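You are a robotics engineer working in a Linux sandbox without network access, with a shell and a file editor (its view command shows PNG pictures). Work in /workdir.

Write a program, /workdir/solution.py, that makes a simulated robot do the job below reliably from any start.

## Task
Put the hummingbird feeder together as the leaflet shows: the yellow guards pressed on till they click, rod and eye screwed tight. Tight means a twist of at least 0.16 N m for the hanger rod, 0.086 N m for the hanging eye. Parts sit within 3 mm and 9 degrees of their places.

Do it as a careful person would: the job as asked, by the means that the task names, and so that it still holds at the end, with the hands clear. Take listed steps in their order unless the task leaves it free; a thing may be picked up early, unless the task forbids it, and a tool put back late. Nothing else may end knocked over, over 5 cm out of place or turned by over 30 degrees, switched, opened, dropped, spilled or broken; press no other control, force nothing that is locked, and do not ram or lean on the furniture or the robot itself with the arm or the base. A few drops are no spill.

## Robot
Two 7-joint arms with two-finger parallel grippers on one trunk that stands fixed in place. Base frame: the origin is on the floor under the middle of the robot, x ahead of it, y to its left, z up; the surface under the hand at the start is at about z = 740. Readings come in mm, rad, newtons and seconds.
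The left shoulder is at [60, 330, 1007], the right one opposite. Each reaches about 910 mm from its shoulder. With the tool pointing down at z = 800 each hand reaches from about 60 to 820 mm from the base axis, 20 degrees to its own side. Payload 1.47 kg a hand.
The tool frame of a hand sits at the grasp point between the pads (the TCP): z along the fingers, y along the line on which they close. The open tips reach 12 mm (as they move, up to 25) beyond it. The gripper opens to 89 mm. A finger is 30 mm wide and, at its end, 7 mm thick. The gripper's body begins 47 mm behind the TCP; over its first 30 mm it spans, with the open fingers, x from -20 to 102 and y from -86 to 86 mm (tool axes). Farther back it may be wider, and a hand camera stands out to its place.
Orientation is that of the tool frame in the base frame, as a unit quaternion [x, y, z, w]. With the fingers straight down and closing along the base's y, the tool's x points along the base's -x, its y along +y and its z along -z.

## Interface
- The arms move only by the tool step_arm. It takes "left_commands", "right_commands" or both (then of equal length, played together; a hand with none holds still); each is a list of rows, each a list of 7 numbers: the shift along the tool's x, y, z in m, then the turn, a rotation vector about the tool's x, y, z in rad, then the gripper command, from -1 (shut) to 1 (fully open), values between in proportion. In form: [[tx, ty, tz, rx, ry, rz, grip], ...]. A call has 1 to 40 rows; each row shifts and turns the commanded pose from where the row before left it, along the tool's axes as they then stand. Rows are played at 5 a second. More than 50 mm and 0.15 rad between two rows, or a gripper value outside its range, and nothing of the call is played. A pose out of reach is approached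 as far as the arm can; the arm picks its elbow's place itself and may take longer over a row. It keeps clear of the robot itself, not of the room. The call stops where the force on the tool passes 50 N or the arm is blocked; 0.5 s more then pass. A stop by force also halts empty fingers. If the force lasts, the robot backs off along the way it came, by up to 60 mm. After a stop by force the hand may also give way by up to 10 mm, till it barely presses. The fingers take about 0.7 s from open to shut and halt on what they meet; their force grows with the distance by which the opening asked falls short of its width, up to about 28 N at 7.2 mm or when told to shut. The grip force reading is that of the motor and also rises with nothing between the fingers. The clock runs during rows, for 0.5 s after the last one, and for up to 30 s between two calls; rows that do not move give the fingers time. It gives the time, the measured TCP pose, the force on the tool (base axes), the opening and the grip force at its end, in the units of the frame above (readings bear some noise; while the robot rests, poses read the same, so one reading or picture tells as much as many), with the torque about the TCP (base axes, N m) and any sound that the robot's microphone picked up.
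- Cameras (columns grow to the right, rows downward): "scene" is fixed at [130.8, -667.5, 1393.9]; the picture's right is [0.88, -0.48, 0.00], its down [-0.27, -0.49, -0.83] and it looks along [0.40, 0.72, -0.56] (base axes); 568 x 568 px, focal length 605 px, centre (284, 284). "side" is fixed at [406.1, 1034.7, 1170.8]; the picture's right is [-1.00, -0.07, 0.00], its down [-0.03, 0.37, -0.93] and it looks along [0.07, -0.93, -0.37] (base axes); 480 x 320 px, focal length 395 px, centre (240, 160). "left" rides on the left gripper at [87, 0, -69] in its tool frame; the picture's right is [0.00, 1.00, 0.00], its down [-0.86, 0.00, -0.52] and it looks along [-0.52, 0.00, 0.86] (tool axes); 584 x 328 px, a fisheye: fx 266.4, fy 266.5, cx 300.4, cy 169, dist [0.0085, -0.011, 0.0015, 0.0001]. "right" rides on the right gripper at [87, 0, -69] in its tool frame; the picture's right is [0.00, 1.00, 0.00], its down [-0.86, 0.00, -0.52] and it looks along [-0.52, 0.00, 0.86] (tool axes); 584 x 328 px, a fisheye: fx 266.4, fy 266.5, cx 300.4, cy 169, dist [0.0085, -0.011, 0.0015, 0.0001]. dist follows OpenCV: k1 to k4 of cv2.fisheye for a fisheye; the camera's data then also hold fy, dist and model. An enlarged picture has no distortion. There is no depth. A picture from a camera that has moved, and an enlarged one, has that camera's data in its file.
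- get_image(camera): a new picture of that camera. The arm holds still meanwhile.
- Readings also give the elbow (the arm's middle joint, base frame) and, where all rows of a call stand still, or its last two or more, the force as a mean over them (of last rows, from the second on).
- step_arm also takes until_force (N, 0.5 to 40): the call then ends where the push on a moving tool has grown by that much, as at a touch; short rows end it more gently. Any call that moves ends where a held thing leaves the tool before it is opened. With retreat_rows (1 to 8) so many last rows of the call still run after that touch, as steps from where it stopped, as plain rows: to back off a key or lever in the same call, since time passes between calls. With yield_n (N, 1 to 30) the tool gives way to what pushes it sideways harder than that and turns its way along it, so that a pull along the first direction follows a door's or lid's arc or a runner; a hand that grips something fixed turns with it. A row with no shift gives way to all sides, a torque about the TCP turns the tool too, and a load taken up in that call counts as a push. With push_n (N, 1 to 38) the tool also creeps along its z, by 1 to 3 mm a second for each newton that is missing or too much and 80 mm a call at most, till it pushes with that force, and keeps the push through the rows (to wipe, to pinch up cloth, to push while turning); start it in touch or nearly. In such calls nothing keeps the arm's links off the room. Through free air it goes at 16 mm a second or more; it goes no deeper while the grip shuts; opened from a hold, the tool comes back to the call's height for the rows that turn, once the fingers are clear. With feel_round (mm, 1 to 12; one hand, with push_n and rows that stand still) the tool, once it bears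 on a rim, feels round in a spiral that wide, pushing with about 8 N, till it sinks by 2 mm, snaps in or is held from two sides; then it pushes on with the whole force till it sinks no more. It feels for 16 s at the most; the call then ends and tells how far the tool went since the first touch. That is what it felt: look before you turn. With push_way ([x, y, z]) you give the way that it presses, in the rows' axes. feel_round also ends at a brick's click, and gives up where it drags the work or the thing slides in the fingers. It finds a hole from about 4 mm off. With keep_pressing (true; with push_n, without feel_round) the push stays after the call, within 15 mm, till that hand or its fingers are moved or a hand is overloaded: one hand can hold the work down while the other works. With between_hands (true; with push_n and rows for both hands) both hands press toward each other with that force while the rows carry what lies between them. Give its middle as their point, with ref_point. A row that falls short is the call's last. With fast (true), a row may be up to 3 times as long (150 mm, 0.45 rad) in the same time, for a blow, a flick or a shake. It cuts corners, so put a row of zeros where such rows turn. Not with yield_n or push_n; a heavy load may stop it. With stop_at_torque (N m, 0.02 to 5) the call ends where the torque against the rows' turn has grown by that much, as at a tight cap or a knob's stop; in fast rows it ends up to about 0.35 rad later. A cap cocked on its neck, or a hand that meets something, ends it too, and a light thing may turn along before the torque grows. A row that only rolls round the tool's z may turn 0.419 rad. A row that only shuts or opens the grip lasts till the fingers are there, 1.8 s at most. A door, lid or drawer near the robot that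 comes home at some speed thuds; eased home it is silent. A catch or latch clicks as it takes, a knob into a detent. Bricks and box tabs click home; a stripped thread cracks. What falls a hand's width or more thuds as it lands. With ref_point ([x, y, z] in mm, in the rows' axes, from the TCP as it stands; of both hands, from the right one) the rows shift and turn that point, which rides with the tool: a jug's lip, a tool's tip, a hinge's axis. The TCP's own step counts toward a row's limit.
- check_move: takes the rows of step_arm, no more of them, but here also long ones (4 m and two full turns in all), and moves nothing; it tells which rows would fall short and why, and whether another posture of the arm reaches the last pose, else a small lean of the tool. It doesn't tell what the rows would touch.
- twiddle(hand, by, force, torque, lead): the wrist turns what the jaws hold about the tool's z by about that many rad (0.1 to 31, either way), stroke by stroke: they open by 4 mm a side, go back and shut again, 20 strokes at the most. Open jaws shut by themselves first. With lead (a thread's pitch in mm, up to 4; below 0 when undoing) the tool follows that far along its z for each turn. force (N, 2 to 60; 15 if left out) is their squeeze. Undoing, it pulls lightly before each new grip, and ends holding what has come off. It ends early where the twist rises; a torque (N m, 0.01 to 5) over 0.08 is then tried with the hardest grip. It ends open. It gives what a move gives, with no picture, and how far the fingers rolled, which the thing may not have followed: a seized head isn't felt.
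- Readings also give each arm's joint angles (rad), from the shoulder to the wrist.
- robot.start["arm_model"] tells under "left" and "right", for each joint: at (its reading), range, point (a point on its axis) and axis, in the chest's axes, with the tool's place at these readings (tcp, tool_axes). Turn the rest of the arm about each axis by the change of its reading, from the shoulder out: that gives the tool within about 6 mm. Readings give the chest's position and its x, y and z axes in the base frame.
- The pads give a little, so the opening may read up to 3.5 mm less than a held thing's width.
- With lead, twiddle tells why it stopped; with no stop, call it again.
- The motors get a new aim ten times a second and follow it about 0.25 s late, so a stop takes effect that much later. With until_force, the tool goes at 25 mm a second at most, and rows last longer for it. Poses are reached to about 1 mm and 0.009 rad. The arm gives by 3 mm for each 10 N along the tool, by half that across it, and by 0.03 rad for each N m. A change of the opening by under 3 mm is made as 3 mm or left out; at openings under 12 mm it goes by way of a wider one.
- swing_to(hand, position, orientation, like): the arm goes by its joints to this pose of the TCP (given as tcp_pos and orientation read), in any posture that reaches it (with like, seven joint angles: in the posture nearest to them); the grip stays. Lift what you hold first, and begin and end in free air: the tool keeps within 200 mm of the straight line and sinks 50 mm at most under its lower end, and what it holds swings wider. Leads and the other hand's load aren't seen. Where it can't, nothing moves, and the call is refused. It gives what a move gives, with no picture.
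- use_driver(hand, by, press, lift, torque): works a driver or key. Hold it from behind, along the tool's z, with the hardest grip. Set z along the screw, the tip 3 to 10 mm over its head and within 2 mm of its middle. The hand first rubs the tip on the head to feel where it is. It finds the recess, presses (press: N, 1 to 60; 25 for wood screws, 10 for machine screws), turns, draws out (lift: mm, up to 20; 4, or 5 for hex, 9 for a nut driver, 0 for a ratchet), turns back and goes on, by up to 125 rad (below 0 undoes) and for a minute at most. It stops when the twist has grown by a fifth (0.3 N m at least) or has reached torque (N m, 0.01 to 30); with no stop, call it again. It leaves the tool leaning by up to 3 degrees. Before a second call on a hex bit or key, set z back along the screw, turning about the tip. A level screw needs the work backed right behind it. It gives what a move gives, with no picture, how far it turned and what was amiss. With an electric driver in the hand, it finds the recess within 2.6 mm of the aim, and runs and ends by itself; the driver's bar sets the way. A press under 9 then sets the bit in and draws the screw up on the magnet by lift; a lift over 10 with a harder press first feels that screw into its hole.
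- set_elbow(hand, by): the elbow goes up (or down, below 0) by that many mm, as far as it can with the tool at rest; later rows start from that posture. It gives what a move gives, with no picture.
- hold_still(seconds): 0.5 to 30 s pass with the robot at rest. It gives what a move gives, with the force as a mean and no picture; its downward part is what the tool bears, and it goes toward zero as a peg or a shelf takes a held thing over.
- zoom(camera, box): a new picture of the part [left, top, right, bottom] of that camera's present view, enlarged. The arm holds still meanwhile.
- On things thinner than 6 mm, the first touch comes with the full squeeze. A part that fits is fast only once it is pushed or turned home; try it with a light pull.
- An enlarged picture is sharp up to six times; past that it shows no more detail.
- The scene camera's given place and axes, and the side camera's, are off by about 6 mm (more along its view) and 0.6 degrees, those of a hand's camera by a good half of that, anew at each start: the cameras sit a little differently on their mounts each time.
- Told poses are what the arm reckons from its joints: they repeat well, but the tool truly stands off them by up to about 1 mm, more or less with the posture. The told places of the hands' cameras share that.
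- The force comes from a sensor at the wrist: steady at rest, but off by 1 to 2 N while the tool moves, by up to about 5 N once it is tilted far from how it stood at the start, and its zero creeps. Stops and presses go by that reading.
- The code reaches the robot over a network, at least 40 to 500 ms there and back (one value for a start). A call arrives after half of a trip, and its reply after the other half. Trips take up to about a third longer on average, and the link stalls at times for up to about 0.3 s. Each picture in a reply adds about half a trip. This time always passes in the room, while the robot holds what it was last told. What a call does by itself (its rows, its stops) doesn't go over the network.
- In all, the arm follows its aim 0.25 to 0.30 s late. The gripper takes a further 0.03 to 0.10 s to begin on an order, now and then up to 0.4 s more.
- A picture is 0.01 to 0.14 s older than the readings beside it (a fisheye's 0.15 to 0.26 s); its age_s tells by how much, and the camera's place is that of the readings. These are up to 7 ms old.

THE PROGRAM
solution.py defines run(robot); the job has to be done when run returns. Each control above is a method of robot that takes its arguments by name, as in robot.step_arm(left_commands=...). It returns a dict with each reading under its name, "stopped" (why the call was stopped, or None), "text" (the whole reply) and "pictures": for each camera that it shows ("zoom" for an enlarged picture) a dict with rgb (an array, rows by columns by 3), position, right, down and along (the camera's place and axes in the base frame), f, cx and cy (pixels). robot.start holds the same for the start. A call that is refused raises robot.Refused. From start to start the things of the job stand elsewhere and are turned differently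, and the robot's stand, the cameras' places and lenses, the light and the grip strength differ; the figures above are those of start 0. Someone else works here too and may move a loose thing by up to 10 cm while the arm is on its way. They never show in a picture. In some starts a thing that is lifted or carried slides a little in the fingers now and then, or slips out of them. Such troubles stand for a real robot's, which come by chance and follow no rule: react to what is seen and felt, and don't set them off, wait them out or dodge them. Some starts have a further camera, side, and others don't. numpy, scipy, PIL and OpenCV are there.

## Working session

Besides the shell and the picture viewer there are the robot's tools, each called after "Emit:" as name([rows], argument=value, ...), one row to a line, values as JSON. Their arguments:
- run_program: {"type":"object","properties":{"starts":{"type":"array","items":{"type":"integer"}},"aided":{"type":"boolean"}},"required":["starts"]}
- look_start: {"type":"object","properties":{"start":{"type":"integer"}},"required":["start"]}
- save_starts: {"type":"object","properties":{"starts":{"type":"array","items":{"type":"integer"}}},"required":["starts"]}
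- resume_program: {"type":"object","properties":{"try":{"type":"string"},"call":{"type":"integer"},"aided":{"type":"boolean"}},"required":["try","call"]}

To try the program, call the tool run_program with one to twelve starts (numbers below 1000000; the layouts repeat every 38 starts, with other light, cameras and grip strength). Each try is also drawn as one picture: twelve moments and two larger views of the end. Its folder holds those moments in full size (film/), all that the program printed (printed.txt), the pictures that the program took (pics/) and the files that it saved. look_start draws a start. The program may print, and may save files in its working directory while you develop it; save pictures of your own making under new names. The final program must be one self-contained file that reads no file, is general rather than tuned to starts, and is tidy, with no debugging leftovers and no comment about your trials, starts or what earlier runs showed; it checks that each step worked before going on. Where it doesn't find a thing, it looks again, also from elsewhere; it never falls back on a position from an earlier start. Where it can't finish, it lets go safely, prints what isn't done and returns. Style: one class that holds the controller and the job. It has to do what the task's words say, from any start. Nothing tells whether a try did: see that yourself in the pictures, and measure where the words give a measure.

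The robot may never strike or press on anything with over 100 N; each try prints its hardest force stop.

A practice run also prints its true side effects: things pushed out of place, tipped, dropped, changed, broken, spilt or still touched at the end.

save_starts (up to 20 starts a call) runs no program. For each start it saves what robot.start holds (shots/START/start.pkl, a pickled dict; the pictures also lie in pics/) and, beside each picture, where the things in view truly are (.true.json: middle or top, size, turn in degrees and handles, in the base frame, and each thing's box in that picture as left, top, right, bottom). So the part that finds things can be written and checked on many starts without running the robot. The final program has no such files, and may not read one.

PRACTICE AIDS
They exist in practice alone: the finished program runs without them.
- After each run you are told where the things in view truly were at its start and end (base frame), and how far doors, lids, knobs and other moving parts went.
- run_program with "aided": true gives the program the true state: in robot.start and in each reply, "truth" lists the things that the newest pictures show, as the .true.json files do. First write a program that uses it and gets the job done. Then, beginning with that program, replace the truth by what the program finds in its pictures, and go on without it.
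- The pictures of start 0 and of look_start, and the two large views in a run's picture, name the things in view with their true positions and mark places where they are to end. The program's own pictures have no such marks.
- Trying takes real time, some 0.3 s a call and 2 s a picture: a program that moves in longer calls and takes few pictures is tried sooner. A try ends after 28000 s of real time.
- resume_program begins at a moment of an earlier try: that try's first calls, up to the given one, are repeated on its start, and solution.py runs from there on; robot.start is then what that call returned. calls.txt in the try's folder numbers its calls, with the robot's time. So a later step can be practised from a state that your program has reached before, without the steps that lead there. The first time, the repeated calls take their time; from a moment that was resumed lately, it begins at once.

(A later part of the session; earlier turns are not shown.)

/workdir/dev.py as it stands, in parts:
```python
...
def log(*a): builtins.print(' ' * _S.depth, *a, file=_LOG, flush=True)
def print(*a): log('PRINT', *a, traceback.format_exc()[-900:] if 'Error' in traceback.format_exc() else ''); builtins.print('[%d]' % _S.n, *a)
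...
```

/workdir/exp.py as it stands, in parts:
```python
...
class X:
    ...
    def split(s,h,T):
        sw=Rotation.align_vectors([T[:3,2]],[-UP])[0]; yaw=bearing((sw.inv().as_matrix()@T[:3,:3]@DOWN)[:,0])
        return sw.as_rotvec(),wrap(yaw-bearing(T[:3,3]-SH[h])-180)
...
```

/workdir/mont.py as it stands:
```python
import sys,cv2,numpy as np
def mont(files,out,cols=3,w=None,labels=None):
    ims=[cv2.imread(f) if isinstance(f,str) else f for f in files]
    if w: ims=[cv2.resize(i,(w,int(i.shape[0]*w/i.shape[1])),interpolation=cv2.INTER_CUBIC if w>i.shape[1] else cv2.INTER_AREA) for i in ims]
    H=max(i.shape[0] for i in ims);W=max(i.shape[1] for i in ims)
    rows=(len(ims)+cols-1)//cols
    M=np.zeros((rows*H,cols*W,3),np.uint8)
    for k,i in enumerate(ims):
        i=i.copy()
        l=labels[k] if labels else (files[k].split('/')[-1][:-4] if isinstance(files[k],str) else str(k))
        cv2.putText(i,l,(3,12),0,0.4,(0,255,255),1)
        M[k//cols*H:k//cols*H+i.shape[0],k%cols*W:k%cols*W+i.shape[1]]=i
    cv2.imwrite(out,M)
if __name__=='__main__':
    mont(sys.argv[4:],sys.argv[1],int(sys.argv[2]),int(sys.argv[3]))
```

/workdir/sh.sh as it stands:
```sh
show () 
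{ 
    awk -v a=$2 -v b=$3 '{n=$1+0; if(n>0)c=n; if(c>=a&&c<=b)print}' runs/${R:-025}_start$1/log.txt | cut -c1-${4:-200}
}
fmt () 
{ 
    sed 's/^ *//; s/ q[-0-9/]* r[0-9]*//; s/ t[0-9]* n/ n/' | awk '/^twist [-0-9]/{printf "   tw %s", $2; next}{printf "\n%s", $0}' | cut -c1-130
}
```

```bash
cd /workdir; . ./sh.sh; export R=028; show 213 590 654 330 | grep -v "^ *twist" ; ls runs/028_start213 | grep -E 'f0[67]' | tr '\n' ' '
```

```text
 590 L t830 n6  [477.9 -23.3 136.5] e [-0.1  0.4 -0.6] y-129 q45/-6/-90 r2007 F [ 0.6 -0.5 -0.5] Mz -0.01 w 26.4 
 > check_seat left perch@[482. -19.  40.]
  591 fit feeder [531.48  41.72   0.  ] d [ 0.11  0.32 -0.  ] yaw 50.6 (-0.3) lean 0.0 share 0.61 basin [532.0, 41.0] y-105.0 t0 z[ 0. 68.] | cover [532.0, 41.0] y-40.0 t0 z[36. 60.]
  592 fit perch [481.77 -18.76  39.7 ] d [-0.2  -0.21  0.  ] yaw -129.2 (+0.2) lean 0.0 share 0.81 perch [473.0, -29.0] y-130.0 t0 z[40. 55.]
 ==== step 21 screw_on ('rod',) call 592 cpu 73 real 2010
 > pick plan(right rod cost 2.9 yaw 0 pitch -0 h0 -> [531.  42. 179.] yaw 141 pitch -0)
  593 L t835 n17  [380.1 440.6 250.1] e [0.1 0.6 0.1] y0 q9/-24/-8 r2016 F [ 0.6 -0.4 -0.5] Mz -0.01 w 26.4 
  594 R t837 n1  [ 380.1 -440.3  250.6] e [ 0.1 -0.3  0.6] y0 q29/-39/2 r2017 F [ 0.3  0.  -0.2] Mz -0.01 w 19.6 
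  595 R t839 n10  [ 580.7 -259.7  196.6] e [0.7 0.4 2.8] y0 q42/-37/1 r2021 F [ 0.2  0.3 -0.2] Mz -0.02 w 19.6 
  596 R t840 n3  [ 580.5 -259.8  196.7] e [0.5 0.3 2.9] y0 q42/-37/1 r2022 F [-0.1  0.  -0.3] Mz -0.02 w 19.6 
  597 R t842 n4  [ 579.3 -260.1  193.6] e [-0.7  0.  -0.2] y0 q42/-37/1 r2024 F [-0.3  0.3  0. ] Mz -0.01 w 19.6 
  > scan right
   599 identify ['eye'] nothing [744.24  80.13   0.  ]
  600 fit rod [ 579.39 -260.32   -0.  ] d [-0.65 -0.22  0.  ] yaw -0.0 (-0.0) lean 0.0 share 0.62 rod [580.0, -260.0] y0.0 t0 z[  0. 129.]
  601 R t844 n4  [ 578.9 -260.2  159.6] e [-0.5  0.1 -0.5] y-0 q41/-36/-1 r2031 F [-0.3 -0.1 -0.1] Mz -0.01 w 19.6 
  602 R t846 n8 {'until_force': 5.0} [ 579.2 -260.6  123.5] e [-0.2 -0.3 -0.3] y-0 q42/-37/-3 r2034 F [-0.3 -0.1  0.1] Mz -0.01 w 19.6 
  603 R t848 n1  [ 579.1 -260.6  123.6] e [-0.3 -0.3 -0.2] y-0 q42/-37/-3 r2036 F [-0.4 -0.1  0.1] Mz -0.01 w 6.0 
  604 fit load [ 578.82 -260.63  113.75] d [-0.57 -0.04 -0.  ] yaw -0.0 (-0.0) lean 0.0 share 0.74 rod [580.0, -260.0] y0.0 t0 z[  0. 129.]
  605 R t849 n4  [ 579.1 -260.2  143.8] e [-0.3  0.1 -0. ] y-0 q42/-38/-2 r2041 F [-0.2  0.1 -1. ] Mz -0.01 w 6.0 
 > put_on right .
  606 R t854 n23  [543.1  31.9 206. ] e [ 0.2 -0.5  0.4] y141 q44/-9/-106 r2052 F [-0.4  0.2 -0.5] Mz -0.01 w 6.0 
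  607 fit load [543.39  31.81 196.15] d [0.05 0.05 0.  ] yaw 140.2 (-0.0) lean 0.1 share 0.80 rod [542.0, 33.0] y140.0 t0 z[ 83. 212.] | basin [532.0, 41.0] y-105.0 t0 z[ 0. 68.] | cover [532.0, 41.0] y-40.0 t0 z[36. 60.]
  608 fit feeder [531.72  40.99   0.  ] d [ 0.24 -0.73  0.  ] yaw 50.6 (+0.0) lean 0.0 share 0.88 basin [532.0, 41.0] y-105.0 t0 z[ 0. 68.] | cover [532.0, 41.0] y-40.0 t0 z[36. 60.] | rod [542.0, 33.0] y140.0 t0 z[ 83. 212.]
  609 R t856 n2  [531.3  40.9 206.4] e [-0.1 -0.2  0.8] y141 q45/-9/-105 r2058 F [-0.6  0.1 -0.8] Mz 0.0 w 6.0 
  610 R t857 n3  [531.7  40.9 197.5] e [ 0.3 -0.2  0.9] y141 q45/-9/-105 r2060 F [-0.3  0.2 -0.8] Mz -0.01 w 6.0 
  611 R t859 n6 {'until_force': 4.0} [531.8  41.1 191.4] e [0.4 0.  5.8] y141 q47/-12/-106 r2069 F [-0.3  0.2  0.2] Mz 0.0 w 6.0 stopped in row 6 (right hand): the force on the tool changed by as much as was asked
  612 R t860 n3 {'until_force': 8.0} [532.2  41.6 191.4] e [0.8 0.5 5.8] y141 q47/-12/-106 r2083 F [-1.5 -0.7  7. ] Mz 0.0 w 6.0 
  613 R t861 n3  [531.7  40.8 195.2] e [ 0.3 -0.3 -0.6] y141 q47/-11/-106 r2091 F [-0.1  0.1 -0.6] Mz -0.01 w 6.0 
  614 R t863 n6  [543.2  31.5 206. ] e [ 0.1 -0.1  0.4] y141 q46/-12/-107 r2095 F [-0.3  0.2 -0.6] Mz -0.01 w 6.0 
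  615 fit load [543.53  31.4  196.15] d [ 0.05 -0.01  0.  ] yaw 140.2 (-0.0) lean 0.1 share 0.76 rod [543.0, 32.0] y140.0 t0 z[ 83. 212.] | basin [532.0, 41.0] y-105.0 t0 z[ 0. 68.] | cover [532.0, 41.0] y-40.0 t0 z[36. 60.]
  616 fit feeder [531.67  41.18   0.  ] d [-0.05  0.19  0.  ] yaw 50.6 (+0.0) lean 0.0 share 0.88 basin [532.0, 41.0] y-105.0 t0 z[ 0. 68.] | cover [532.0, 41.0] y-40.0 t0 z[36. 60.] | rod [543.0, 32.0] y140.0 t0 z[ 83. 212.]
  617 R t864 n2  [531.4  40.8 205.3] e [ 0.1 -0.5 -0.3] y141 q47/-11/-105 r2099 F [-0.6  0.5 -0.6] Mz -0.01 w 6.0 
  618 R t866 n3  [531.4  41.4 196.9] e [0.1 0.1 0.3] y141 q47/-11/-105 r2101 F [-0.2  0.3 -0.9] Mz -0.01 w 6.0 
  619 R t867 n6 {'until_force': 4.0} [531.7  41.2 191.4] e [ 0.4 -0.1  5.8] y141 q47/-11/-105 r2110 F [0.  0.2 0.2] Mz 0.0 w 6.0 stopped in row 6 (right hand): the force on the tool changed by as much as was asked
  620 R t868 n3 {'until_force': 8.0} [532.1  41.6 191.4] e [0.8 0.3 5.8] y141 q47/-11/-105 r2123 F [-1.4 -0.7  7.4] Mz -0.01 w 6.0 
  621 R t885 n3 {'push_n': 8, 'feel_round': 4} [532.   41.9 190.2] e [0.7 0.6 4.6] y141 q45/-9/-105 r2271 F [-0.8  0.1  7.4] Mz -0.01 w 6.0 the right tool went since the first touch: [-0.1, 0.2, -1.1]
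  622 R t886 n3  [531.3  40.9 196. ] e [-0.7 -1.  -5.6] y141 q45/-9/-105 r2277 F [-0.6  0.7 -0.6] Mz -0.01 w 6.0 
  623 R t888 n3  [531.4  40.8 195.8] e [-0.6 -1.1 -5.8] y141 q45/-9/-105 r2279 F [-0.6  0.7 -0.6] Mz -0.01 w 6.0 
  624 R t889 n4  [532.5  42.3 201.6] e [0.5 0.4 0. ] y141 q45/-9/-105 r2282 F [-0.4  0.  -0.5] Mz -0.02 w 6.0 
  625 R t890 n4  [543.5  32.3 205.3] e [ 0.5  0.5 -0.3] y141 q43/-9/-107 r2286 F [-0.   0.  -0.5] Mz -0.01 w 6.0 
  626 fit load [544.2   31.67 195.45] d [ 0.38 -0.56 -0.  ] yaw 140.9 (-0.0) lean 0.2 share 0.79 rod [543.0, 33.0] y165.0 t0 z[ 83. 212.] | basin [533.0, 41.0] y-104.0 t0 z[ 0. 68.] | cover [532.0, 41.0] y-40.0 t0 z[36. 60.]
  627 fit feeder [531.86  41.19   0.  ] d [ 0.19  0.01 -0.  ] yaw 50.6 (+0.0) lean 0.0 share 0.90 cover [532.0, 41.0] y-40.0 t0 z[36. 60.] | basin [533.0, 41.0] y-104.0 t0 z[ 0. 68.] | rod [543.0, 33.0] y165.0 t0 z[ 83. 212.]
  628 R t892 n2  [531.5  42.1 205.9] e [0.4 0.2 0.3] y141 q45/-8/-105 r2291 F [-0.4  0.2 -0.5] Mz -0.01 w 6.0 
  629 R t893 n3  [531.6  42.3 196.8] e [0.5 0.4 0.2] y141 q45/-8/-105 r2293 F [-0.   0.3 -0.6] Mz -0.01 w 6.0 
  630 R t894 n2  [531.6  42.3 197. ] e [0.8 0.8 0.5] y141 q45/-8/-105 r2295 F [ 0.   0.3 -0.6] Mz -0.01 w 6.0 
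  631 R t895 n2  [531.1  41.3 196.8] e [0.6 0.1 0.6] y141 q45/-8/-105 r2297 F [-0.2  0.7 -0.5] Mz -0.01 w 6.0 
  632 R t897 n6 {'until_force': 4.0} [531.3  41.5 190.3] e [0.8 0.3 5.1] y141 q44/-8/-105 r2303 F [-0.2  0.2  0.2] Mz -0.01 w 6.0 stopped in row 6 (right hand): the force on the tool changed by as much as was asked
  633 R t898 n3 {'until_force': 8.0} [531.6  41.9 190.2] e [1.1 0.7 4.6] y141 q44/-8/-105 r2317 F [-1.3 -0.6  5.9] Mz -0.02 w 6.0 
  634 R t912 n3 {'push_n': 8, 'feel_round': 4} [531.8  39.  184.4] e [ 1.3 -2.2 -1.2] y141 q43/-7/-105 r2441 F [-0.9  0.2  7.2] Mz 0.0 w 6.0 the right tool went since the first touch: [0.1, -2.9, -5.9] stopped in row 3 (right hand): it sank and bears again, or is held from two sides
 635 R t913 n2  [532.   39.4 184.3] e [0.2 0.4 3.4] y141 q43/-6/-105 r2451 F [-0.7  0.5  4.6] Mz 0.0 w 6.0 
 636 R t920 n29 {'stop_at_torque': 0.06} [533.3  44.8 184.1] e [-0.2  2.2  4. ] y-87 q69/-42/111 r2498 F [-2.6  0.2  5.4] Mz -0.01 w 6.0 
 637 R t921 n1  [533.8  44.  184.2] e [0.3 1.4 1.1] y-87 q69/-42/111 r2503 F [-1.4  1.5  1.6] Mz 0.01 w 6.0 
 > screw_down right rod@[532.  41.  56.]
  638 R t922 n1  [534.4  43.3 182.7] e [ 0.9  0.7 -0.4] y-87 q69/-42/111 r2510 F [-0.7  0.6  0.2] Mz -0.01 w 38.0 
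  639 R t925 n12  [534.1  43.4 183. ] e [ 0.6  0.8 -0.1] y173 q37/1/-136 r2513 F [-0.4  0.4 -0.1] Mz -0.01 w 38.0 
  640 R t927 n5  [532.7  42.1 167.6] e [0.8 0.9 0.8] y173 q38/1/-135 r2514 F [-0.2  0.3 -0.3] Mz -0.01 w 38.0 
  641 fit feeder [536.58  44.95   0.  ] d [4.72 3.76 0.  ] yaw 50.6 (+0.0) lean 0.0 share 0.48 basin [531.0, 45.0] y-110.0 t0 z[ 0. 68.] | cover [531.0, 45.0] y-45.0 t0 z[36. 60.] | rod [531.0, 45.0] y-55.0 t0 z[ 63. 192.]
  642 R t928 n3  [536.9  45.5 167.6] e [0.3 0.5 0.8] y173 q38/1/-135 r2517 F [-0.4  0.5 -0.2] Mz -0.01 w 38.0 
  643 R t929 n2  [536.9  45.4 166.6] e [0.5 0.8 0.3] y173 q38/1/-135 r2518 F [-0.6  0.2  0.2] Mz -0.01 w 38.0 
  644 R t930 n2  [537.   45.5 166.8] e [0.9 1.2 0.3] y173 q38/1/-135 r2520 F [-0.4  0.3  0.2] Mz -0.01 w 38.0 
  645 R t931 n1  [536.9  45.2 166.7] e [0.8 0.9 0.2] y173 q38/1/-135 r2525 F [-0.6 -0.2  0.1] Mz 0.0 w 17.6 
  646 R t932 n2  [537.2  45.1 166.7] e [1.1 0.8 3.7] y173 q37/1/-135 r2534 F [-1.9 -1.6  4.2] Mz 0.03 w 17.6 
  647 R t937 n22 {'stop_at_torque': 0.06} [537.   48.8 169.8] e [0.9 4.5 7.8] y-87 q71/-43/110 r2577 F [0.2 3.4 7.9] Mz -0.02 w 17.6 
  648 R t938 n1  [537.   48.  169.8] e [0.9 3.7 4.8] y-87 q71/-43/110 r2585 F [0.9 2.8 3.9] Mz -0.01 w 17.6 
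  649 R t940 n1  [537.8  47.9 169.8] e [1.7 3.6 4.8] y-87 q70/-43/110 r2599 F [-0.3  0.7  0. ] Mz 0.0 w 38.4 
  650 R t943 n12  [536.5  45.8 166.7] e [0.4 1.5 1.7] y173 q36/3/-134 r2626 F [0.  1.8 0.3] Mz -0.02 w 38.4 
  651 R t944 n4  [537.4  45.5 168.7] e [0.8 0.5 1.9] y173 q36/3/-134 r2639 F [-0.4  1.3 -0.5] Mz -0.01 w 38.4 
  652 R t946 n3  [537.3  45.8 168.6] e [0.7 0.8 1.8] y173 q36/3/-134 r2652 F [-0.6  1.3 -0.4] Mz -0.02 w 38.4 
  653 R t947 n4  [537.   45.4 166.8] e [ 0.4  0.4 -0. ] y173 q36/3/-134 r2668 F [-0.1  1.8  0.8] Mz -0.01 w 38.8 
  654 fit feeder [531.67  50.64   0.  ] d [-4.9   5.69  0.  ] yaw 50.6 (+0.0) lean 0.0 share 0.48 rod [540.0, 56.0] y45.0 t1 z[ 62. 192.] | cover [540.0, 57.0] y-68.0 t1 z[35. 62.] | basin [540.0, 58.0] y-133.0 t1 z[-1. 71.]
f0600_rod.jpg f0604_load.jpg f0607_load.jpg f0608_feeder.jpg f0615_load.jpg f0616_feeder.jpg f0626_load.jpg f0627_feeder.jpg f0641_feeder.jpg f0654_feeder.jpg f0670_feeder.jpg f0681_feeder.jpg f0689_feeder.jpg f0696_feeder.jpg f0707_feeder.jpg f0786_feeder.jpg 
```

```bash
cd /workdir; d=runs/028_start213; python3 mont.py v/a.png 3 480 $d/f0641_feeder.jpg $d/f0654_feeder.jpg $d/f0670_feeder.jpg $d/f0681_feeder.jpg $d/f0707_feeder.jpg $d/f0607_load.jpg; ls $d/film; . ./sh.sh; export R=028; show 213 707 712 300
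```

```text
00_0s.png
01_51s.png
02_100s.png
03_162s.png
04_256s.png
05_395s.png
06_638s.png
07_787s.png
08_982s.png
09_1215s.png
10_1496s.png
11_1832s.png
   707 fit feeder [553.58  10.06   0.  ] d [ 12.02 -36.44   0.  ] yaw 86.9 (+36.3) lean 0.0 share 0.51 basin [553.0, 11.0] y115.0 t0 z[ 0. 68.] | cover [553.0, 11.0] y177.0 t0 z[36. 60.] | rod [553.0, 11.0] y-126.0 t0 z[ 60. 189.]
  > survey
   708 L t1032 n1  [432.8 106.2 231.6] e [-0.5 -0.2 -0.3] y0 q13/23/48 r3265 F [-0.1 -0.5 -0.6] Mz 0.05 w 88.8 
   709 L t1034 n7  [522.2 230.5 231.4] e [ 0.4  0.6 -0.5] y0 q8/5/24 r3267 F [-0.1 -0.6 -0.5] Mz 0.05 w 88.8 
   > scan left
   711 R t1035 n1  [ 378.8 -439.9  249.8] e [-1.2  0.1 -0.2] y0 q1/-17/-11 r3269 F [-0.5  0.6 -0.4] Mz -0.01 w 88.8 
   712 L t1037 n7  [380.5 439.4 249.8] e [ 0.5 -0.6 -0.2] y0 q5/-20/-10 r3271 F [ 0.  -0.6  0.1] Mz -0.01 w 88.8 
```

View /workdir/v/a.png

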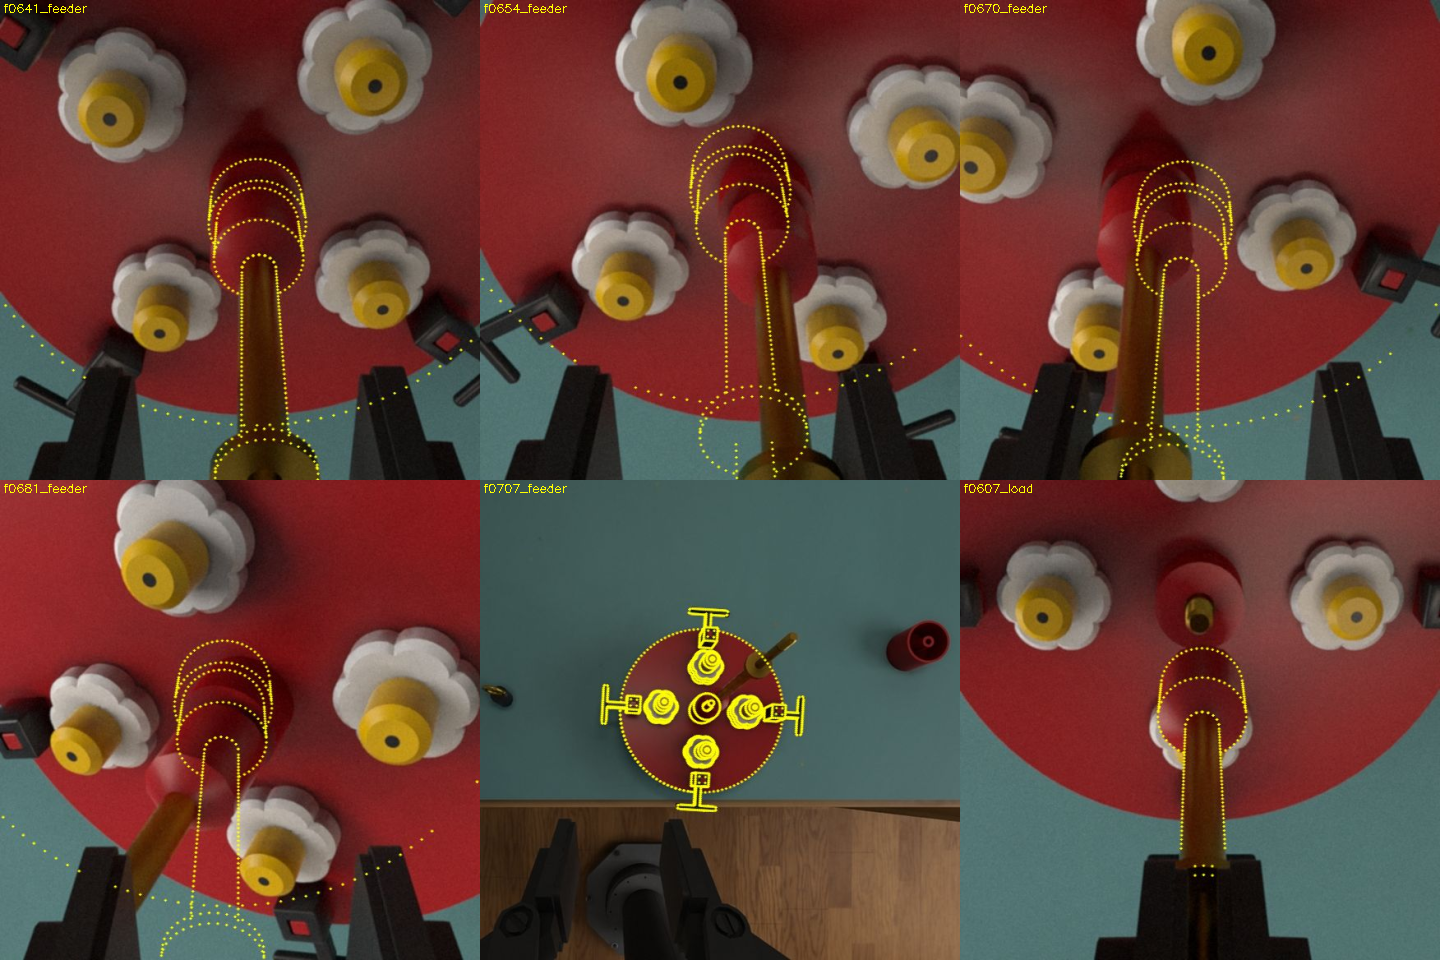

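```bash
cd /workdir; cat lib.py; cat > /tmp/rodfits.py <<'E'
import re,glob,sys
import numpy as np
for f in sorted(glob.glob('/workdir/runs/02[258]_start*/log.txt')):
    on=False; out=[]
    for l in open(f):
        if '> screw_down' in l: on='rod' in l
        if '> tighten' in l or '====' in l or 'PRINT' in l: on=False
        m=re.search(r'(\d+) fit feeder \[\s*([-\d.]+)\s+([-\d.]+).*share ([\d.]+).*rod \[([-\d.]+), ([-\d.]+)\] y\S+ t(\d+) z\[\s*(\d+)',l)
        if on and m:
            c,x,y,s,tx,ty,t,z=map(float,m.groups())
            out.append('%d:%.1f/%.2f/z%d'%(c,np.hypot(x-tx,y-ty),s,z))
    print(f.split('/')[-2],' '.join(out))
E
python3 /tmp/rodfits.py | cut -c1-230
```

```text
import glob,pickle
for f in sorted(glob.glob('/workdir/src/*.py')): exec(compile(open(f).read(),f,'exec'))
def draw(view,solids,T,gap=.8,col=(0,255,255),im=None,scale=1):
    if im is None: im=cv2.resize(view.rgb[:,:,::-1].copy(),None,fx=scale,fy=scale,interpolation=cv2.INTER_CUBIC)
    back=np.linalg.inv(T)
    p,t=visible_edges(solids,carry(back,view.T[:3,3]),gap,placed(view.screens,back))
    for u in project(view,carry(T,p)):
        u=(u+.5)*scale-.5
        if np.all(np.abs(u)<5000): cv2.circle(im,(int(round(u[0]*16)),int(round(u[1]*16))),14,col,-1,cv2.LINE_AA,4)
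    return im
from mont import mont
import json,os,re
def run_views(run):
    """call number -> loader of the view (with final mounts), for a run folder"""
    d='/workdir/runs/'+run; st=pickle.load(open(sorted(glob.glob(d+'/state*.pkl'))[-1],'rb'))[1]
    calls=[int(l.split()[0]) for l in open(d+'/calls.txt') if l.split()[-1] in('zoom','get_image')]
    files=sorted((f for f in glob.glob(d+'/pics/*.json') if not os.path.basename(f).startswith('000') and '.true' not in f),key=lambda f:int(os.path.basename(f).split('_')[0]))
    hands={};h=None
    for l in open(d+'/log.txt'):
        m=re.match(r' *(\d+) ([LR]) t',l)
        if m: hands[int(m[1])]='left' if m[2]=='L' else 'right'
    files=dict(zip(calls[::-1],files[::-1]))
    def get(n,hand=None):
        f=files[n]; p=json.load(open(f)); p['rgb']=cv2.imread(f[:-4]+'png')[:,:,::-1].copy(); p['position']=np.array(p['position'])
        hand=hand or hands[max(k for k in hands if k<n)]
        return make_view(p,p['position']-UP*st['floor'][hand],st['mount'][hand])
    return get
022_start0 
022_start2 546:0.5/0.66/z63 557:0.7/0.65/z62 570:0.4/0.63/z61 581:0.3/0.70/z60 592:0.7/0.69/z59 601:0.3/0.61/z58 614:0.6/0.71/z57 623:0.6/0.74/z56
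022_start20 543:0.5/0.58/z63 554:1.0/0.58/z62 567:0.7/0.64/z61 578:1.0/0.55/z60 590:0.2/0.57/z59 600:0.9/0.62/z58 611:0.7/0.57/z57 624:1.0/0.55/z56
022_start26 550:1.9/0.64/z63 561:1.8/0.65/z62 574:1.5/0.67/z61 583:1.1/0.68/z60 594:1.6/0.71/z59 605:1.4/0.68/z58 614:1.4/0.74/z57 625:1.2/0.77/z56
022_start28 521:1.0/0.62/z63 532:0.9/0.61/z62 543:1.2/0.60/z61 556:0.8/0.63/z60 572:1.7/0.68/z59 586:1.8/0.70/z58 602:1.2/0.71/z57 613:1.3/0.73/z56
022_start29 556:0.6/0.57/z63 565:0.5/0.59/z62 578:0.8/0.58/z61 588:0.5/0.60/z60 599:0.6/0.63/z59 610:0.8/0.60/z58 621:0.9/0.67/z57 634:0.7/0.66/z56
022_start3 504:1.2/0.69/z63 514:0.8/0.68/z62 527:0.8/0.63/z61 538:0.7/0.67/z60 549:0.9/0.65/z59 560:0.5/0.71/z58 571:0.4/0.68/z57 581:0.7/0.69/z56
022_start34 543:0.7/0.67/z63 554:0.7/0.61/z62 566:0.7/0.71/z61 579:0.7/0.67/z60 590:2.4/0.58/z59 603:1.7/0.53/z58 614:0.8/0.78/z57 625:0.2/0.77/z57
022_start35 
022_start37 574:0.3/0.58/z63 585:1.1/0.57/z62 598:0.9/0.54/z61 607:0.7/0.58/z60 618:0.2/0.57/z59 627:0.6/0.60/z58 640:1.1/0.67/z57 651:0.9/0.68/z56
022_start4 491:0.3/0.64/z63 504:0.5/0.56/z62 517:0.7/0.64/z61 526:0.2/0.69/z60 537:0.7/0.63/z59 548:0.8/0.68/z58 557:0.7/0.72/z57 570:0.9/0.59/z56
022_start7 493:1.7/0.57/z63 502:1.3/0.60/z62 515:1.2/0.56/z61 524:1.4/0.60/z60 535:1.1/0.60/z59 548:1.0/0.60/z58 557:1.4/0.60/z57 569:1.4/0.65/z56
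025_start122 500:0.7/0.55/z63 511:0.6/0.62/z62 522:0.8/0.59/z61 535:0.7/0.59/z60 546:1.4/0.58/z59 559:2.3/0.50/z58 572:0.9/0.55/z57 583:1.4/0.60/z56
025_start124 484:4.9/0.39/z63 501:3.0/0.22/z62 523:4.7/0.50/z62 532:9.3/0.44/z61 543:7.3/0.44/z61 554:3.5/0.44/z60 565:0.1/0.67/z59 581:0.4/0.65/z58 594:0.5/0.68/z57
025_start125 518:0.2/0.63/z63 531:0.7/0.62/z62 542:0.6/0.62/z61 553:0.5/0.65/z60 564:0.5/0.64/z59 576:1.1/0.64/z58 585:0.6/0.71/z57 595:0.6/0.57/z56
025_start127 613:1.1/0.48/z63 624:0.7/0.54/z62 633:0.9/0.54/z61 644:1.1/0.54/z60 655:1.6/0.54/z59 668:0.5/0.57/z58 677:0.7/0.48/z57 688:0.8/0.60/z56
025_start128 
025_start129 482:1.7/0.46/z63 493:1.4/0.51/z62 502:1.8/0.55/z61 513:2.0/0.57/z60 524:1.4/0.56/z59 537:2.1/0.61/z58 548:1.7/0.59/z57 558:2.2/0.54/z56
025_start130 516:0.8/0.52/z63 528:1.2/0.56/z62 537:1.1/0.59/z61 551:1.2/0.61/z60 563:0.7/0.52/z59 572:1.1/0.61/z58 583:0.5/0.60/z57 595:1.2/0.58/z57
025_start131 491:1.0/0.52/z63 502:1.2/0.41/z62 515:1.2/0.53/z61 526:1.1/0.51/z60 537:0.6/0.50/z59 550:1.7/0.47/z58 559:1.2/0.58/z57 572:0.9/0.58/z57
025_start132 523:2.4/0.55/z63 539:10.4/0.48/z62 562:1.4/0.52/z61 575:10.9/0.47/z60 601:2.8/0.37/z59 612:1.9/0.63/z58 627:1.8/0.62/z58 643:1.4/0.63/z57
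025_start133 518:1.4/0.62/z63 529:1.1/0.61/z62 542:1.8/0.56/z61 553:1.9/0.63/z60 565:1.4/0.60/z59 576:1.8/0.62/z58 587:1.0/0.62/z57 602:1.2/0.68/z56
025_start135 539:0.7/0.63/z63 552:1.1/0.57/z62 567:0.9/0.62/z61 580:0.7/0.61/z60 590:0.6/0.60/z59 601:1.2/0.63/z58 612:1.4/0.73/z57 623:1.4/0.65/z56
025_start136 569:4.7/0.49/z63 580:8.8/0.39/z62 597:3.7/0.50/z61 623:0.7/0.73/z60 639:0.3/0.70/z59 650:0.2/0.73/z58 663:0.5/0.77/z58 674:0.6/0.69/z57
028_start201 536:0.2/0.68/z63 547:0.3/0.68/z62 560:0.4/0.71/z61 571:0.7/0.73/z60 584:0.3/0.69/z59 595:0.7/0.69/z58 605:0.8/0.71/z57 618:0.3/0.75/z56
028_start202 563:1.1/0.57/z63 576:1.7/0.52/z62 587:1.4/0.65/z61 600:1.0/0.58/z60 609:1.7/0.57/z59 620:1.8/0.64/z58 633:0.8/0.68/z57 644:1.7/0.61/z56
028_start204 513:0.9/0.52/z63 522:0.8/0.54/z62 533:0.6/0.61/z61 544:0.5/0.60/z60 555:0.3/0.60/z59 566:0.6/0.62/z58 579:0.1/0.66/z57 588:0.8/0.50/z56
028_start208 510:3.8/0.43/z63 523:9.1/0.37/z62 538:7.7/0.38/z61 552:1.1/0.62/z60 565:1.5/0.58/z59 576:0.6/0.62/z58 589:1.7/0.60/z58 599:1.8/0.62/z57
028_start213 641:5.6/0.48/z63 654:9.9/0.48/z62 670:10.5/0.40/z63 681:23.5/0.48/z69
028_start214 555:1.0/0.62/z63 566:1.2/0.58/z62 577:0.8/0.66/z61 587:0.3/0.64/z60 598:0.4/0.64/z59 609:0.4/0.66/z58 622:1.2/0.69/z57 633:0.7/0.71/z57
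028_start217 
028_start220 587:0.9/0.61/z63 599:0.4/0.57/z62 610:0.7/0.56/z61 621:0.5/0.57/z60 634:0.7/0.59/z59 643:0.1/0.50/z58 656:0.3/0.61/z57 667:0.8/0.50/z56
028_start221 497:2.0/0.55/z63 507:1.9/0.53/z62 520:1.6/0.61/z61 533:1.6/0.49/z60 544:2.6/0.47/z59 557:3.2/0.45/z58 568:2.9/0.57/z57 580:2.3/0.69/z57
028_start222 566:0.7/0.61/z63 578:0.3/0.57/z62 587:0.6/0.70/z61 600:0.8/0.71/z60 609:0.5/0.64/z59 622:1.0/0.74/z58 633:0.4/0.76/z57 644:1.5/0.54/z56
028_start223 
028_start225 536:1.7/0.36/z63 547:5.4/0.45/z62 556:3.1/0.27/z61 567:3.9/0.49/z60 576:3.0/0.49/z59 587:0.3/0.57/z59 600:1.1/0.62/z58 611:0.4/0.70/z57
```

```bash
cd /workdir; cat dev.py | head -150; ls runs/028_start213/*.pkl | tail -3; sed -n 60,202p src/10_geom.py
```

```text
# ======== development harness (not part of the final program)
import time, pickle, os, re, traceback, builtins
np.set_printoptions(precision=2, suppress=True, linewidth=220)
_LOG = open('log.txt', 'w'); _S = Record(n=0, depth=0, truth=None, job=None, fits=0, cpu=0)
def log(*a): builtins.print(' ' * _S.depth, *a, file=_LOG, flush=True)
def print(*a): log('PRINT', *a, traceback.format_exc()[-900:] if 'Error' in traceback.format_exc() else ''); builtins.print('[%d]' % _S.n, *a)
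_NAMES = dict(basin='feeder basin', cover='feeder cover', flower='port flower', guard='bee guard', perch='feeder perch', rod='hanger rod', moat='ant moat')
class _Robot:
    def __init__(s, r): s._r = r; s.start = r.start; s.Refused = r.Refused
    def __getattr__(s, name):
        def call(**k):
            _S.n += 1
            if time.time() - _S.t0 > globals().get('LIMIT', 6500): log('REAL TIME ABORT'); builtins.print('abort'); raise KeyboardInterrupt
            try: L = getattr(s._r, name)(**k)
            except s.Refused as e: log(_S.n, 'REFUSED', name, e); raise
            if L.get('truth'): _S.truth = L['truth']
            if name == 'step_arm':
                h = 'left' if 'left_commands' in k else 'right'; rows = k.pop(h + '_commands'); J = _S.job
                extra = ' '.join(x for x in L['text'].split('\n') if not x.startswith(('left_', 'right_', 'chest', 'time', 'left joints', 'right joints')))
                P = np.array(L[h + '_tcp_pos']) - UP * J.floor[h]
                log(_S.n, h[0].upper(), 't%.0f' % L['time_s'], 'n%d' % len(rows), k or '', P.round(1), 'e', (P - J.aim[h][:3, 3]).round(1), 'y%.0f' % tool_yaw(J.aim[h]), 'q%.0f/%.0f/%.0f' % tuple(np.degrees(np.take(L[h + '_joint angles'], [0, 2, 6]))), 'r%.0f' % (time.time() - _S.t0), 'F', np.round(L.get(h + '_mean force', L[h + '_contact_force']), 1), 'Mz', L[h + '_moment'][2], 'w', L[h + '_gripper_width'], re.sub(r'; the commanded.*', '', extra)[:260])
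            if name == 'swing_to': log(_S.n, 'swing', k['hand'], L[k['hand'] + '_joint angles'], L['stopped'])
            return L
        return call
def _truth_near(P):
    T = [t for t in _S.truth or [] if apart(t['centre'], P) < 30]
    return ' | '.join('%s %s y%s t%s z%s' % (t['name'].split()[1], t['centre'][:2], t['yaw'], t['tilt'], np.array(t['foot_top_z']) - 746) for t in sorted(T, key=lambda t: apart(t['centre'], P))[:3])
def _draw(view, solids, T, name):
    im = view.rgb[:, :, ::-1].copy(); back = np.linalg.inv(T)
    p, t = visible_edges(solids, carry(back, view.T[:3, 3]), 1.5, placed(view.screens, back))
    for u in project(view, carry(T, p)):
        if np.all(np.abs(u) < 5000): cv2.circle(im, (int(u[0] * 16), int(u[1] * 16)), 16, (0, 255, 255), -1, cv2.LINE_AA, 4)
    cv2.imwrite('f%04d_%s.jpg' % (_S.n, name), im, [1, 80])
_refine, _identify = refine, identify
def refine(view, solids, frames, span, spread, *a):
    T, share = _refine(view, solids, frames, span, spread, *a)
    if not _S.fits:
        T0 = frames[len(frames) // 2]; name = next((k for k in KINDS if KINDS[k].solids is solids), 'load' if a else 'feeder')
        log(_S.n, 'fit', name, T[:3, 3], 'd', T[:3, 3] - T0[:3, 3], 'yaw %.1f (%+.1f) lean %.1f share %.2f' % (bearing(T[:, 0]), wrap(bearing(T[:, 0]) - bearing(T0[:, 0])), lean(T), share), _truth_near(T[:3, 3] * [1, 1, 1])); _draw(view, solids, T, name)
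    return T, share
def identify(view, masks, kinds, ray, ground, level):
    _S.fits = 1; kind, T, q = _identify(view, masks, kinds, ray, ground, level); _S.fits = 0
    if kind: log(_S.n, 'identify', kinds, level, '->', kind, T[:3, 3], 'yaw %.0f lean %.0f q %.2f' % (bearing(T[:, 0]), lean(T), q), _truth_near(T[:3, 3])); _draw(view, KINDS[kind].solids, T, 'id_' + kind)
    else: log(_S.n, 'identify', kinds, 'nothing', view.T[:3, 3] - ray * view.T[2, 3] / ray[2]); cv2.imwrite('f%04d_none.jpg' % _S.n, view.rgb[:, :, ::-1])
    return kind, T, q
def _short(a):
    if isinstance(a, Record):
        if hasattr(a, 'grip'): T = a.part.T @ a.grip.hold; return 'plan(%s %s cost %.1f yaw %.0f pitch %.0f h%d -> %s yaw %.0f pitch %.0f)' % (a.hand, a.part.kind, a.cost, tool_yaw(T), np.degrees(np.arcsin(T[2, 0])), getattr(a.grip, 'handle', -1), a.end[:3, 3].round(), tool_yaw(a.end), np.degrees(np.arcsin(a.end[2, 0])))
        if hasattr(a, 'T'): return '%s@%s' % (a.kind, a.T[:3, 3].round())
    return a if isinstance(a, (str, int, float)) else '.'
def _trace(name):
    f = getattr(FeederJob, name)
    def g(self, *a, **k):
        log('>', name, *map(_short, a)); _S.depth += 1
        try: return f(self, *a, **k)
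        finally: _S.depth -= 1
    setattr(FeederJob, name, g)
for _n in 'straighten survey scan touch_mat calibrate pick set_down shift make_room put_on check_seat click screw_down tighten_rod tighten_eye twist_tight look_at_feeder inspect recover let_go'.split(): _trace(_n)
_twist = FeederJob.twist_felt
def _tw(self, hand, part):
    v = _twist(self, hand, part); log('      twist %.3f' % v); return v
FeederJob.twist_felt = _tw
_persist, _steps = FeederJob.persist, FeederJob.steps
def _checkpoint(self, step, *a):
    _S.step += 1
    log('==== step', _S.step, step.__name__, a, 'call', _S.n, 'cpu %.0f' % time.process_time(), 'real %.0f' % (time.time() - _S.t0))
    pickle.dump((_S.n, {k: v for k, v in vars(self).items() if k not in ('robot', 'last', 'troubles')}), open('state%02d.pkl' % _S.step, 'wb'))
    if _S.step > globals().get('STOP', 99): raise KeyboardInterrupt
    _persist(self, step, *a)
    if step.__name__ == 'g': log('   mount', [(m[:3, 3], np.degrees(Rotation.from_matrix(m[:3, :3]).as_rotvec())) for m in self.mount.values() if m is not None], self.floor)
    if step.__name__ == 'look_round': log('   mat', self.mat.middle - self.mat.half, self.mat.middle + self.mat.half, bearing(self.mat.axes[:, 0]), 'missing', self.missing(), 'strays', self.strays)
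FeederJob.persist = _checkpoint
def run(robot):
    _S.t0 = time.time(); _S.step = 0; r = _Robot(robot)
    try:
        if globals().get('RESUME'):
            job = _S.job = FeederJob.__new__(FeederJob); _S.n, state = pickle.load(open('/workdir/runs/%s/state%02d.pkl' % RESUME, 'rb'))
            vars(job).update(state); job.robot = r; job.troubles = (Setback, r.Refused, ValueError, cv2.error); job.last = robot.start if 'left_tcp_pos' in robot.start else robot.hold_still(seconds=.5)
            _S.step = RESUME[1] - 1; job.unwind = lambda hand: None; job.steps = lambda: list(_steps(job))[RESUME[1] - 1:]
        else: job = _S.job = FeederJob(r)
        if 'hook' in globals(): hook(job)
        job.run()
        if 'after' in globals(): after(job)
    except KeyboardInterrupt: pass
    except Exception: log(traceback.format_exc()); builtins.print(traceback.format_exc()[-200:])
    log('==== end call', _S.n, 'cpu %.0f' % time.process_time(), 'real %.0f' % (time.time() - _S.t0))
runs/028_start213/state19.pkl
runs/028_start213/state20.pkl
runs/028_start213/state21.pkl


def raised(T, height):
    return shifted(T, UP * height)


def swung(T, centre, degrees):
    """A frame turned about the vertical through centre."""
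    return frame(centre, turn('z', degrees)) @ frame(-centre) @ T


# ---------------------------------------------------------------- solids

def lathe(profile, colour=None, bore=0.0, T=np.eye(4), rims=None, petals=0.0):
    """A solid of revolution: (radius, height) pairs going up. rims lists those that are sharp; with
    petals, its outline is six arcs whose middles lie that far from the axis."""
    return Record(form='lathe', colour=colour, profile=np.array(profile, float), bore=bore, T=T, petals=petals,
                  rims=range(len(profile)) if rims is None else rims)


def block(low, high, colour=None, T=np.eye(4)):
    return Record(form='block', colour=colour, low=np.array(low, float), high=np.array(high, float), T=T)


def ring(radius, wire, colour, T):
    return Record(form='ring', colour=colour, radius=radius, wire=wire, T=T)


def spokes(count):
    a = np.linspace(0, 2 * np.pi, count, endpoint=False)
    return a, np.stack([np.cos(a), np.sin(a), 0 * a], 1)


def scalloped(radius, petals, angle):
    off = (angle + np.pi / 6) % (np.pi / 3) - np.pi / 6
    return petals * np.cos(off) + np.sqrt(np.maximum((radius - petals) ** 2 - (petals * np.sin(off)) ** 2, 0))


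def placed(solids, T):
    return [Record(**{**vars(solid), 'T': T @ solid.T}) for solid in solids]


def inside(solids, points):
    hit = np.zeros(points.shape[:-1], bool)
    for solid in solids:
        q = (points - solid.T[:3, 3]) @ solid.T[:3, :3]
        r = np.hypot(q[..., 0], q[..., 1])
        if solid.form == 'block':
            hit |= np.all((q > solid.low) & (q < solid.high), axis=-1)
        elif solid.form == 'ring':
            hit |= np.hypot(r - solid.radius, q[..., 2]) < 0.9 * solid.wire
        else:
            outer = np.interp(q[..., 2], solid.profile[:, 1], solid.profile[:, 0], left=-1, right=-1)
            if solid.petals:
                outer = (outer > 0) * scalloped(outer, solid.petals, np.arctan2(q[..., 1], q[..., 0]))
            hit |= (r < outer) & (r >= solid.bore)
    return hit


def skin(solid):
    """Points spread over a solid's surface."""
    if solid.form == 'block':
        ticks = [np.linspace(a, b, 2 + int((b - a) / 6)) for a, b in zip(solid.low, solid.high)]
        return carry(solid.T, list(itertools.product(*ticks)))
    a, radial = spokes(36)
    if solid.form == 'ring':
        levels = [(solid.radius + solid.wire * x, solid.wire * z) for x, z, _ in spokes(4)[1]]
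    else:
        levels = np.vstack([np.linspace(p, q, 2 + int((q[1] - p[1]) / 6))
                            for p, q in zip(solid.profile[:-1], solid.profile[1:])])
    petals = getattr(solid, 'petals', 0)
    return carry(solid.T, np.vstack([radial * (scalloped(r, petals, a)[:, None] if petals else r) + UP * z
                                     for r, z in levels]))


def solid_edges(solid, eye, gap):
    """Sharp edges and outlines of one solid seen from eye (its own frame): points, tangents, and a
    point just off each edge that lies in a neighbouring solid if the edge is only a seam."""
    out = []
    if solid.form == 'ring':
        _, radial = spokes(int(2 * np.pi * solid.radius / gap))
        along = np.cross(UP, radial)
        across = solid.wire * unit(np.cross(along, eye - solid.radius * radial))
        return [(p, along, p, p) for p in (solid.radius * radial + across, solid.radius * radial - across)]
    if solid.form == 'block':
        for a, b, c in ((0, 1, 2), (1, 2, 0), (2, 0, 1)):
            n = max(2, int((solid.high[a] - solid.low[a]) / gap))
            for sb, sc in itertools.product((-1, 1), repeat=2):
                p = np.zeros((n, 3))
                p[:, a] = np.linspace(solid.low[a] + 0.7, solid.high[a] - 0.7, n)
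                p[:, b] = solid.high[b] if sb > 0 else solid.low[b]
                p[:, c] = solid.high[c] if sc > 0 else solid.low[c]
                off = 0.3 * (sb * np.eye(3)[b] - sc * np.eye(3)[c])
                out.append((p, np.tile(np.eye(3)[a], (n, 1)), p + off, p - off))
        return out
    profile = solid.profile
    rims = [(*profile[i], 1) for i in solid.rims if profile[i, 0] > 0]
    if solid.bore:
        rims += [(solid.bore, profile[0, 1], -1), (solid.bore, profile[-1, 1], -1)]
    for r, z, side in rims:
        a, radial = spokes(int(np.clip(2 * np.pi * r / gap, 12, 120)))
        p = radial * (scalloped(r, solid.petals, a)[:, None] if solid.petals and side > 0 else r) + UP * z
        beside = p + 0.3 * side * radial + UP * (-0.1 if z == profile[-1, 1] else 0.1)
        out.append((p, unit(np.roll(p, -1, axis=0) - np.roll(p, 1, axis=0)), beside, beside))
    for (r0, z0), (r1, z1) in zip(profile[:-1], profile[1:]):
        if z1 - z0 < 1.5 or solid.petals:
            continue
        cosine = (r0 + (r1 - r0) / (z1 - z0) * (eye[2] - z0)) / (np.hypot(eye[0], eye[1]) + 1e-9)
        if abs(cosine) >= 1:
            continue
        u = np.linspace(0, 1, max(2, int((z1 - z0) / gap)) + 2)[1:-1, None]
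        for a in np.arctan2(eye[1], eye[0]) + np.array([-1, 1]) * np.arccos(cosine):
            radial = np.array([np.cos(a), np.sin(a), 0])
            low, high = radial * r0 + UP * z0, radial * r1 + UP * z1
            p = low + u * (high - low)
            out.append((p, np.tile(unit(high - low), (len(p), 1)), p + 0.3 * radial, p + 0.3 * radial))
    return out


def hidden(solids, points, eye):
    """Which points have a solid between them and the eye."""
    toward = unit(eye - points)
    hit = inside(solids, points[:, None] + toward[:, None] * np.geomspace(0.5, 110, 44)[None, :, None]).any(axis=1)
    for solid in solids:
        if solid.form == 'lathe':       # the samples above can pass through a thin plate
            axis = solid.T[:3, 2]
            run = (solid.profile[:, 1].mean() - (points - solid.T[:3, 3]) @ axis) / (toward @ axis + 1e-9)
            hit |= (run > 3) & inside([solid], points + run[:, None] * toward)
    return hit


def visible_edges(solids, eye, gap, screens=()):
    """Points and tangents of the edges that show from eye; screens are further solids in the way."""
    pieces = []
    for solid in solids:
        for p, t, a, b in solid_edges(solid, (eye - solid.T[:3, 3]) @ solid.T[:3, :3], gap):
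            pieces.append(np.hstack([carry(solid.T, p), t @ solid.T[:3, :3].T,
                                     carry(solid.T, a), carry(solid.T, b)]))
    p, t, a, b = np.split(np.vstack(pieces), 4, axis=1)
    keep = ~(inside(solids, a) | inside(solids, b))
    p, t = p[keep], t[keep]
    keep = ~hidden(list(solids) + list(screens), p, eye)
    return p[keep], t[keep]
```

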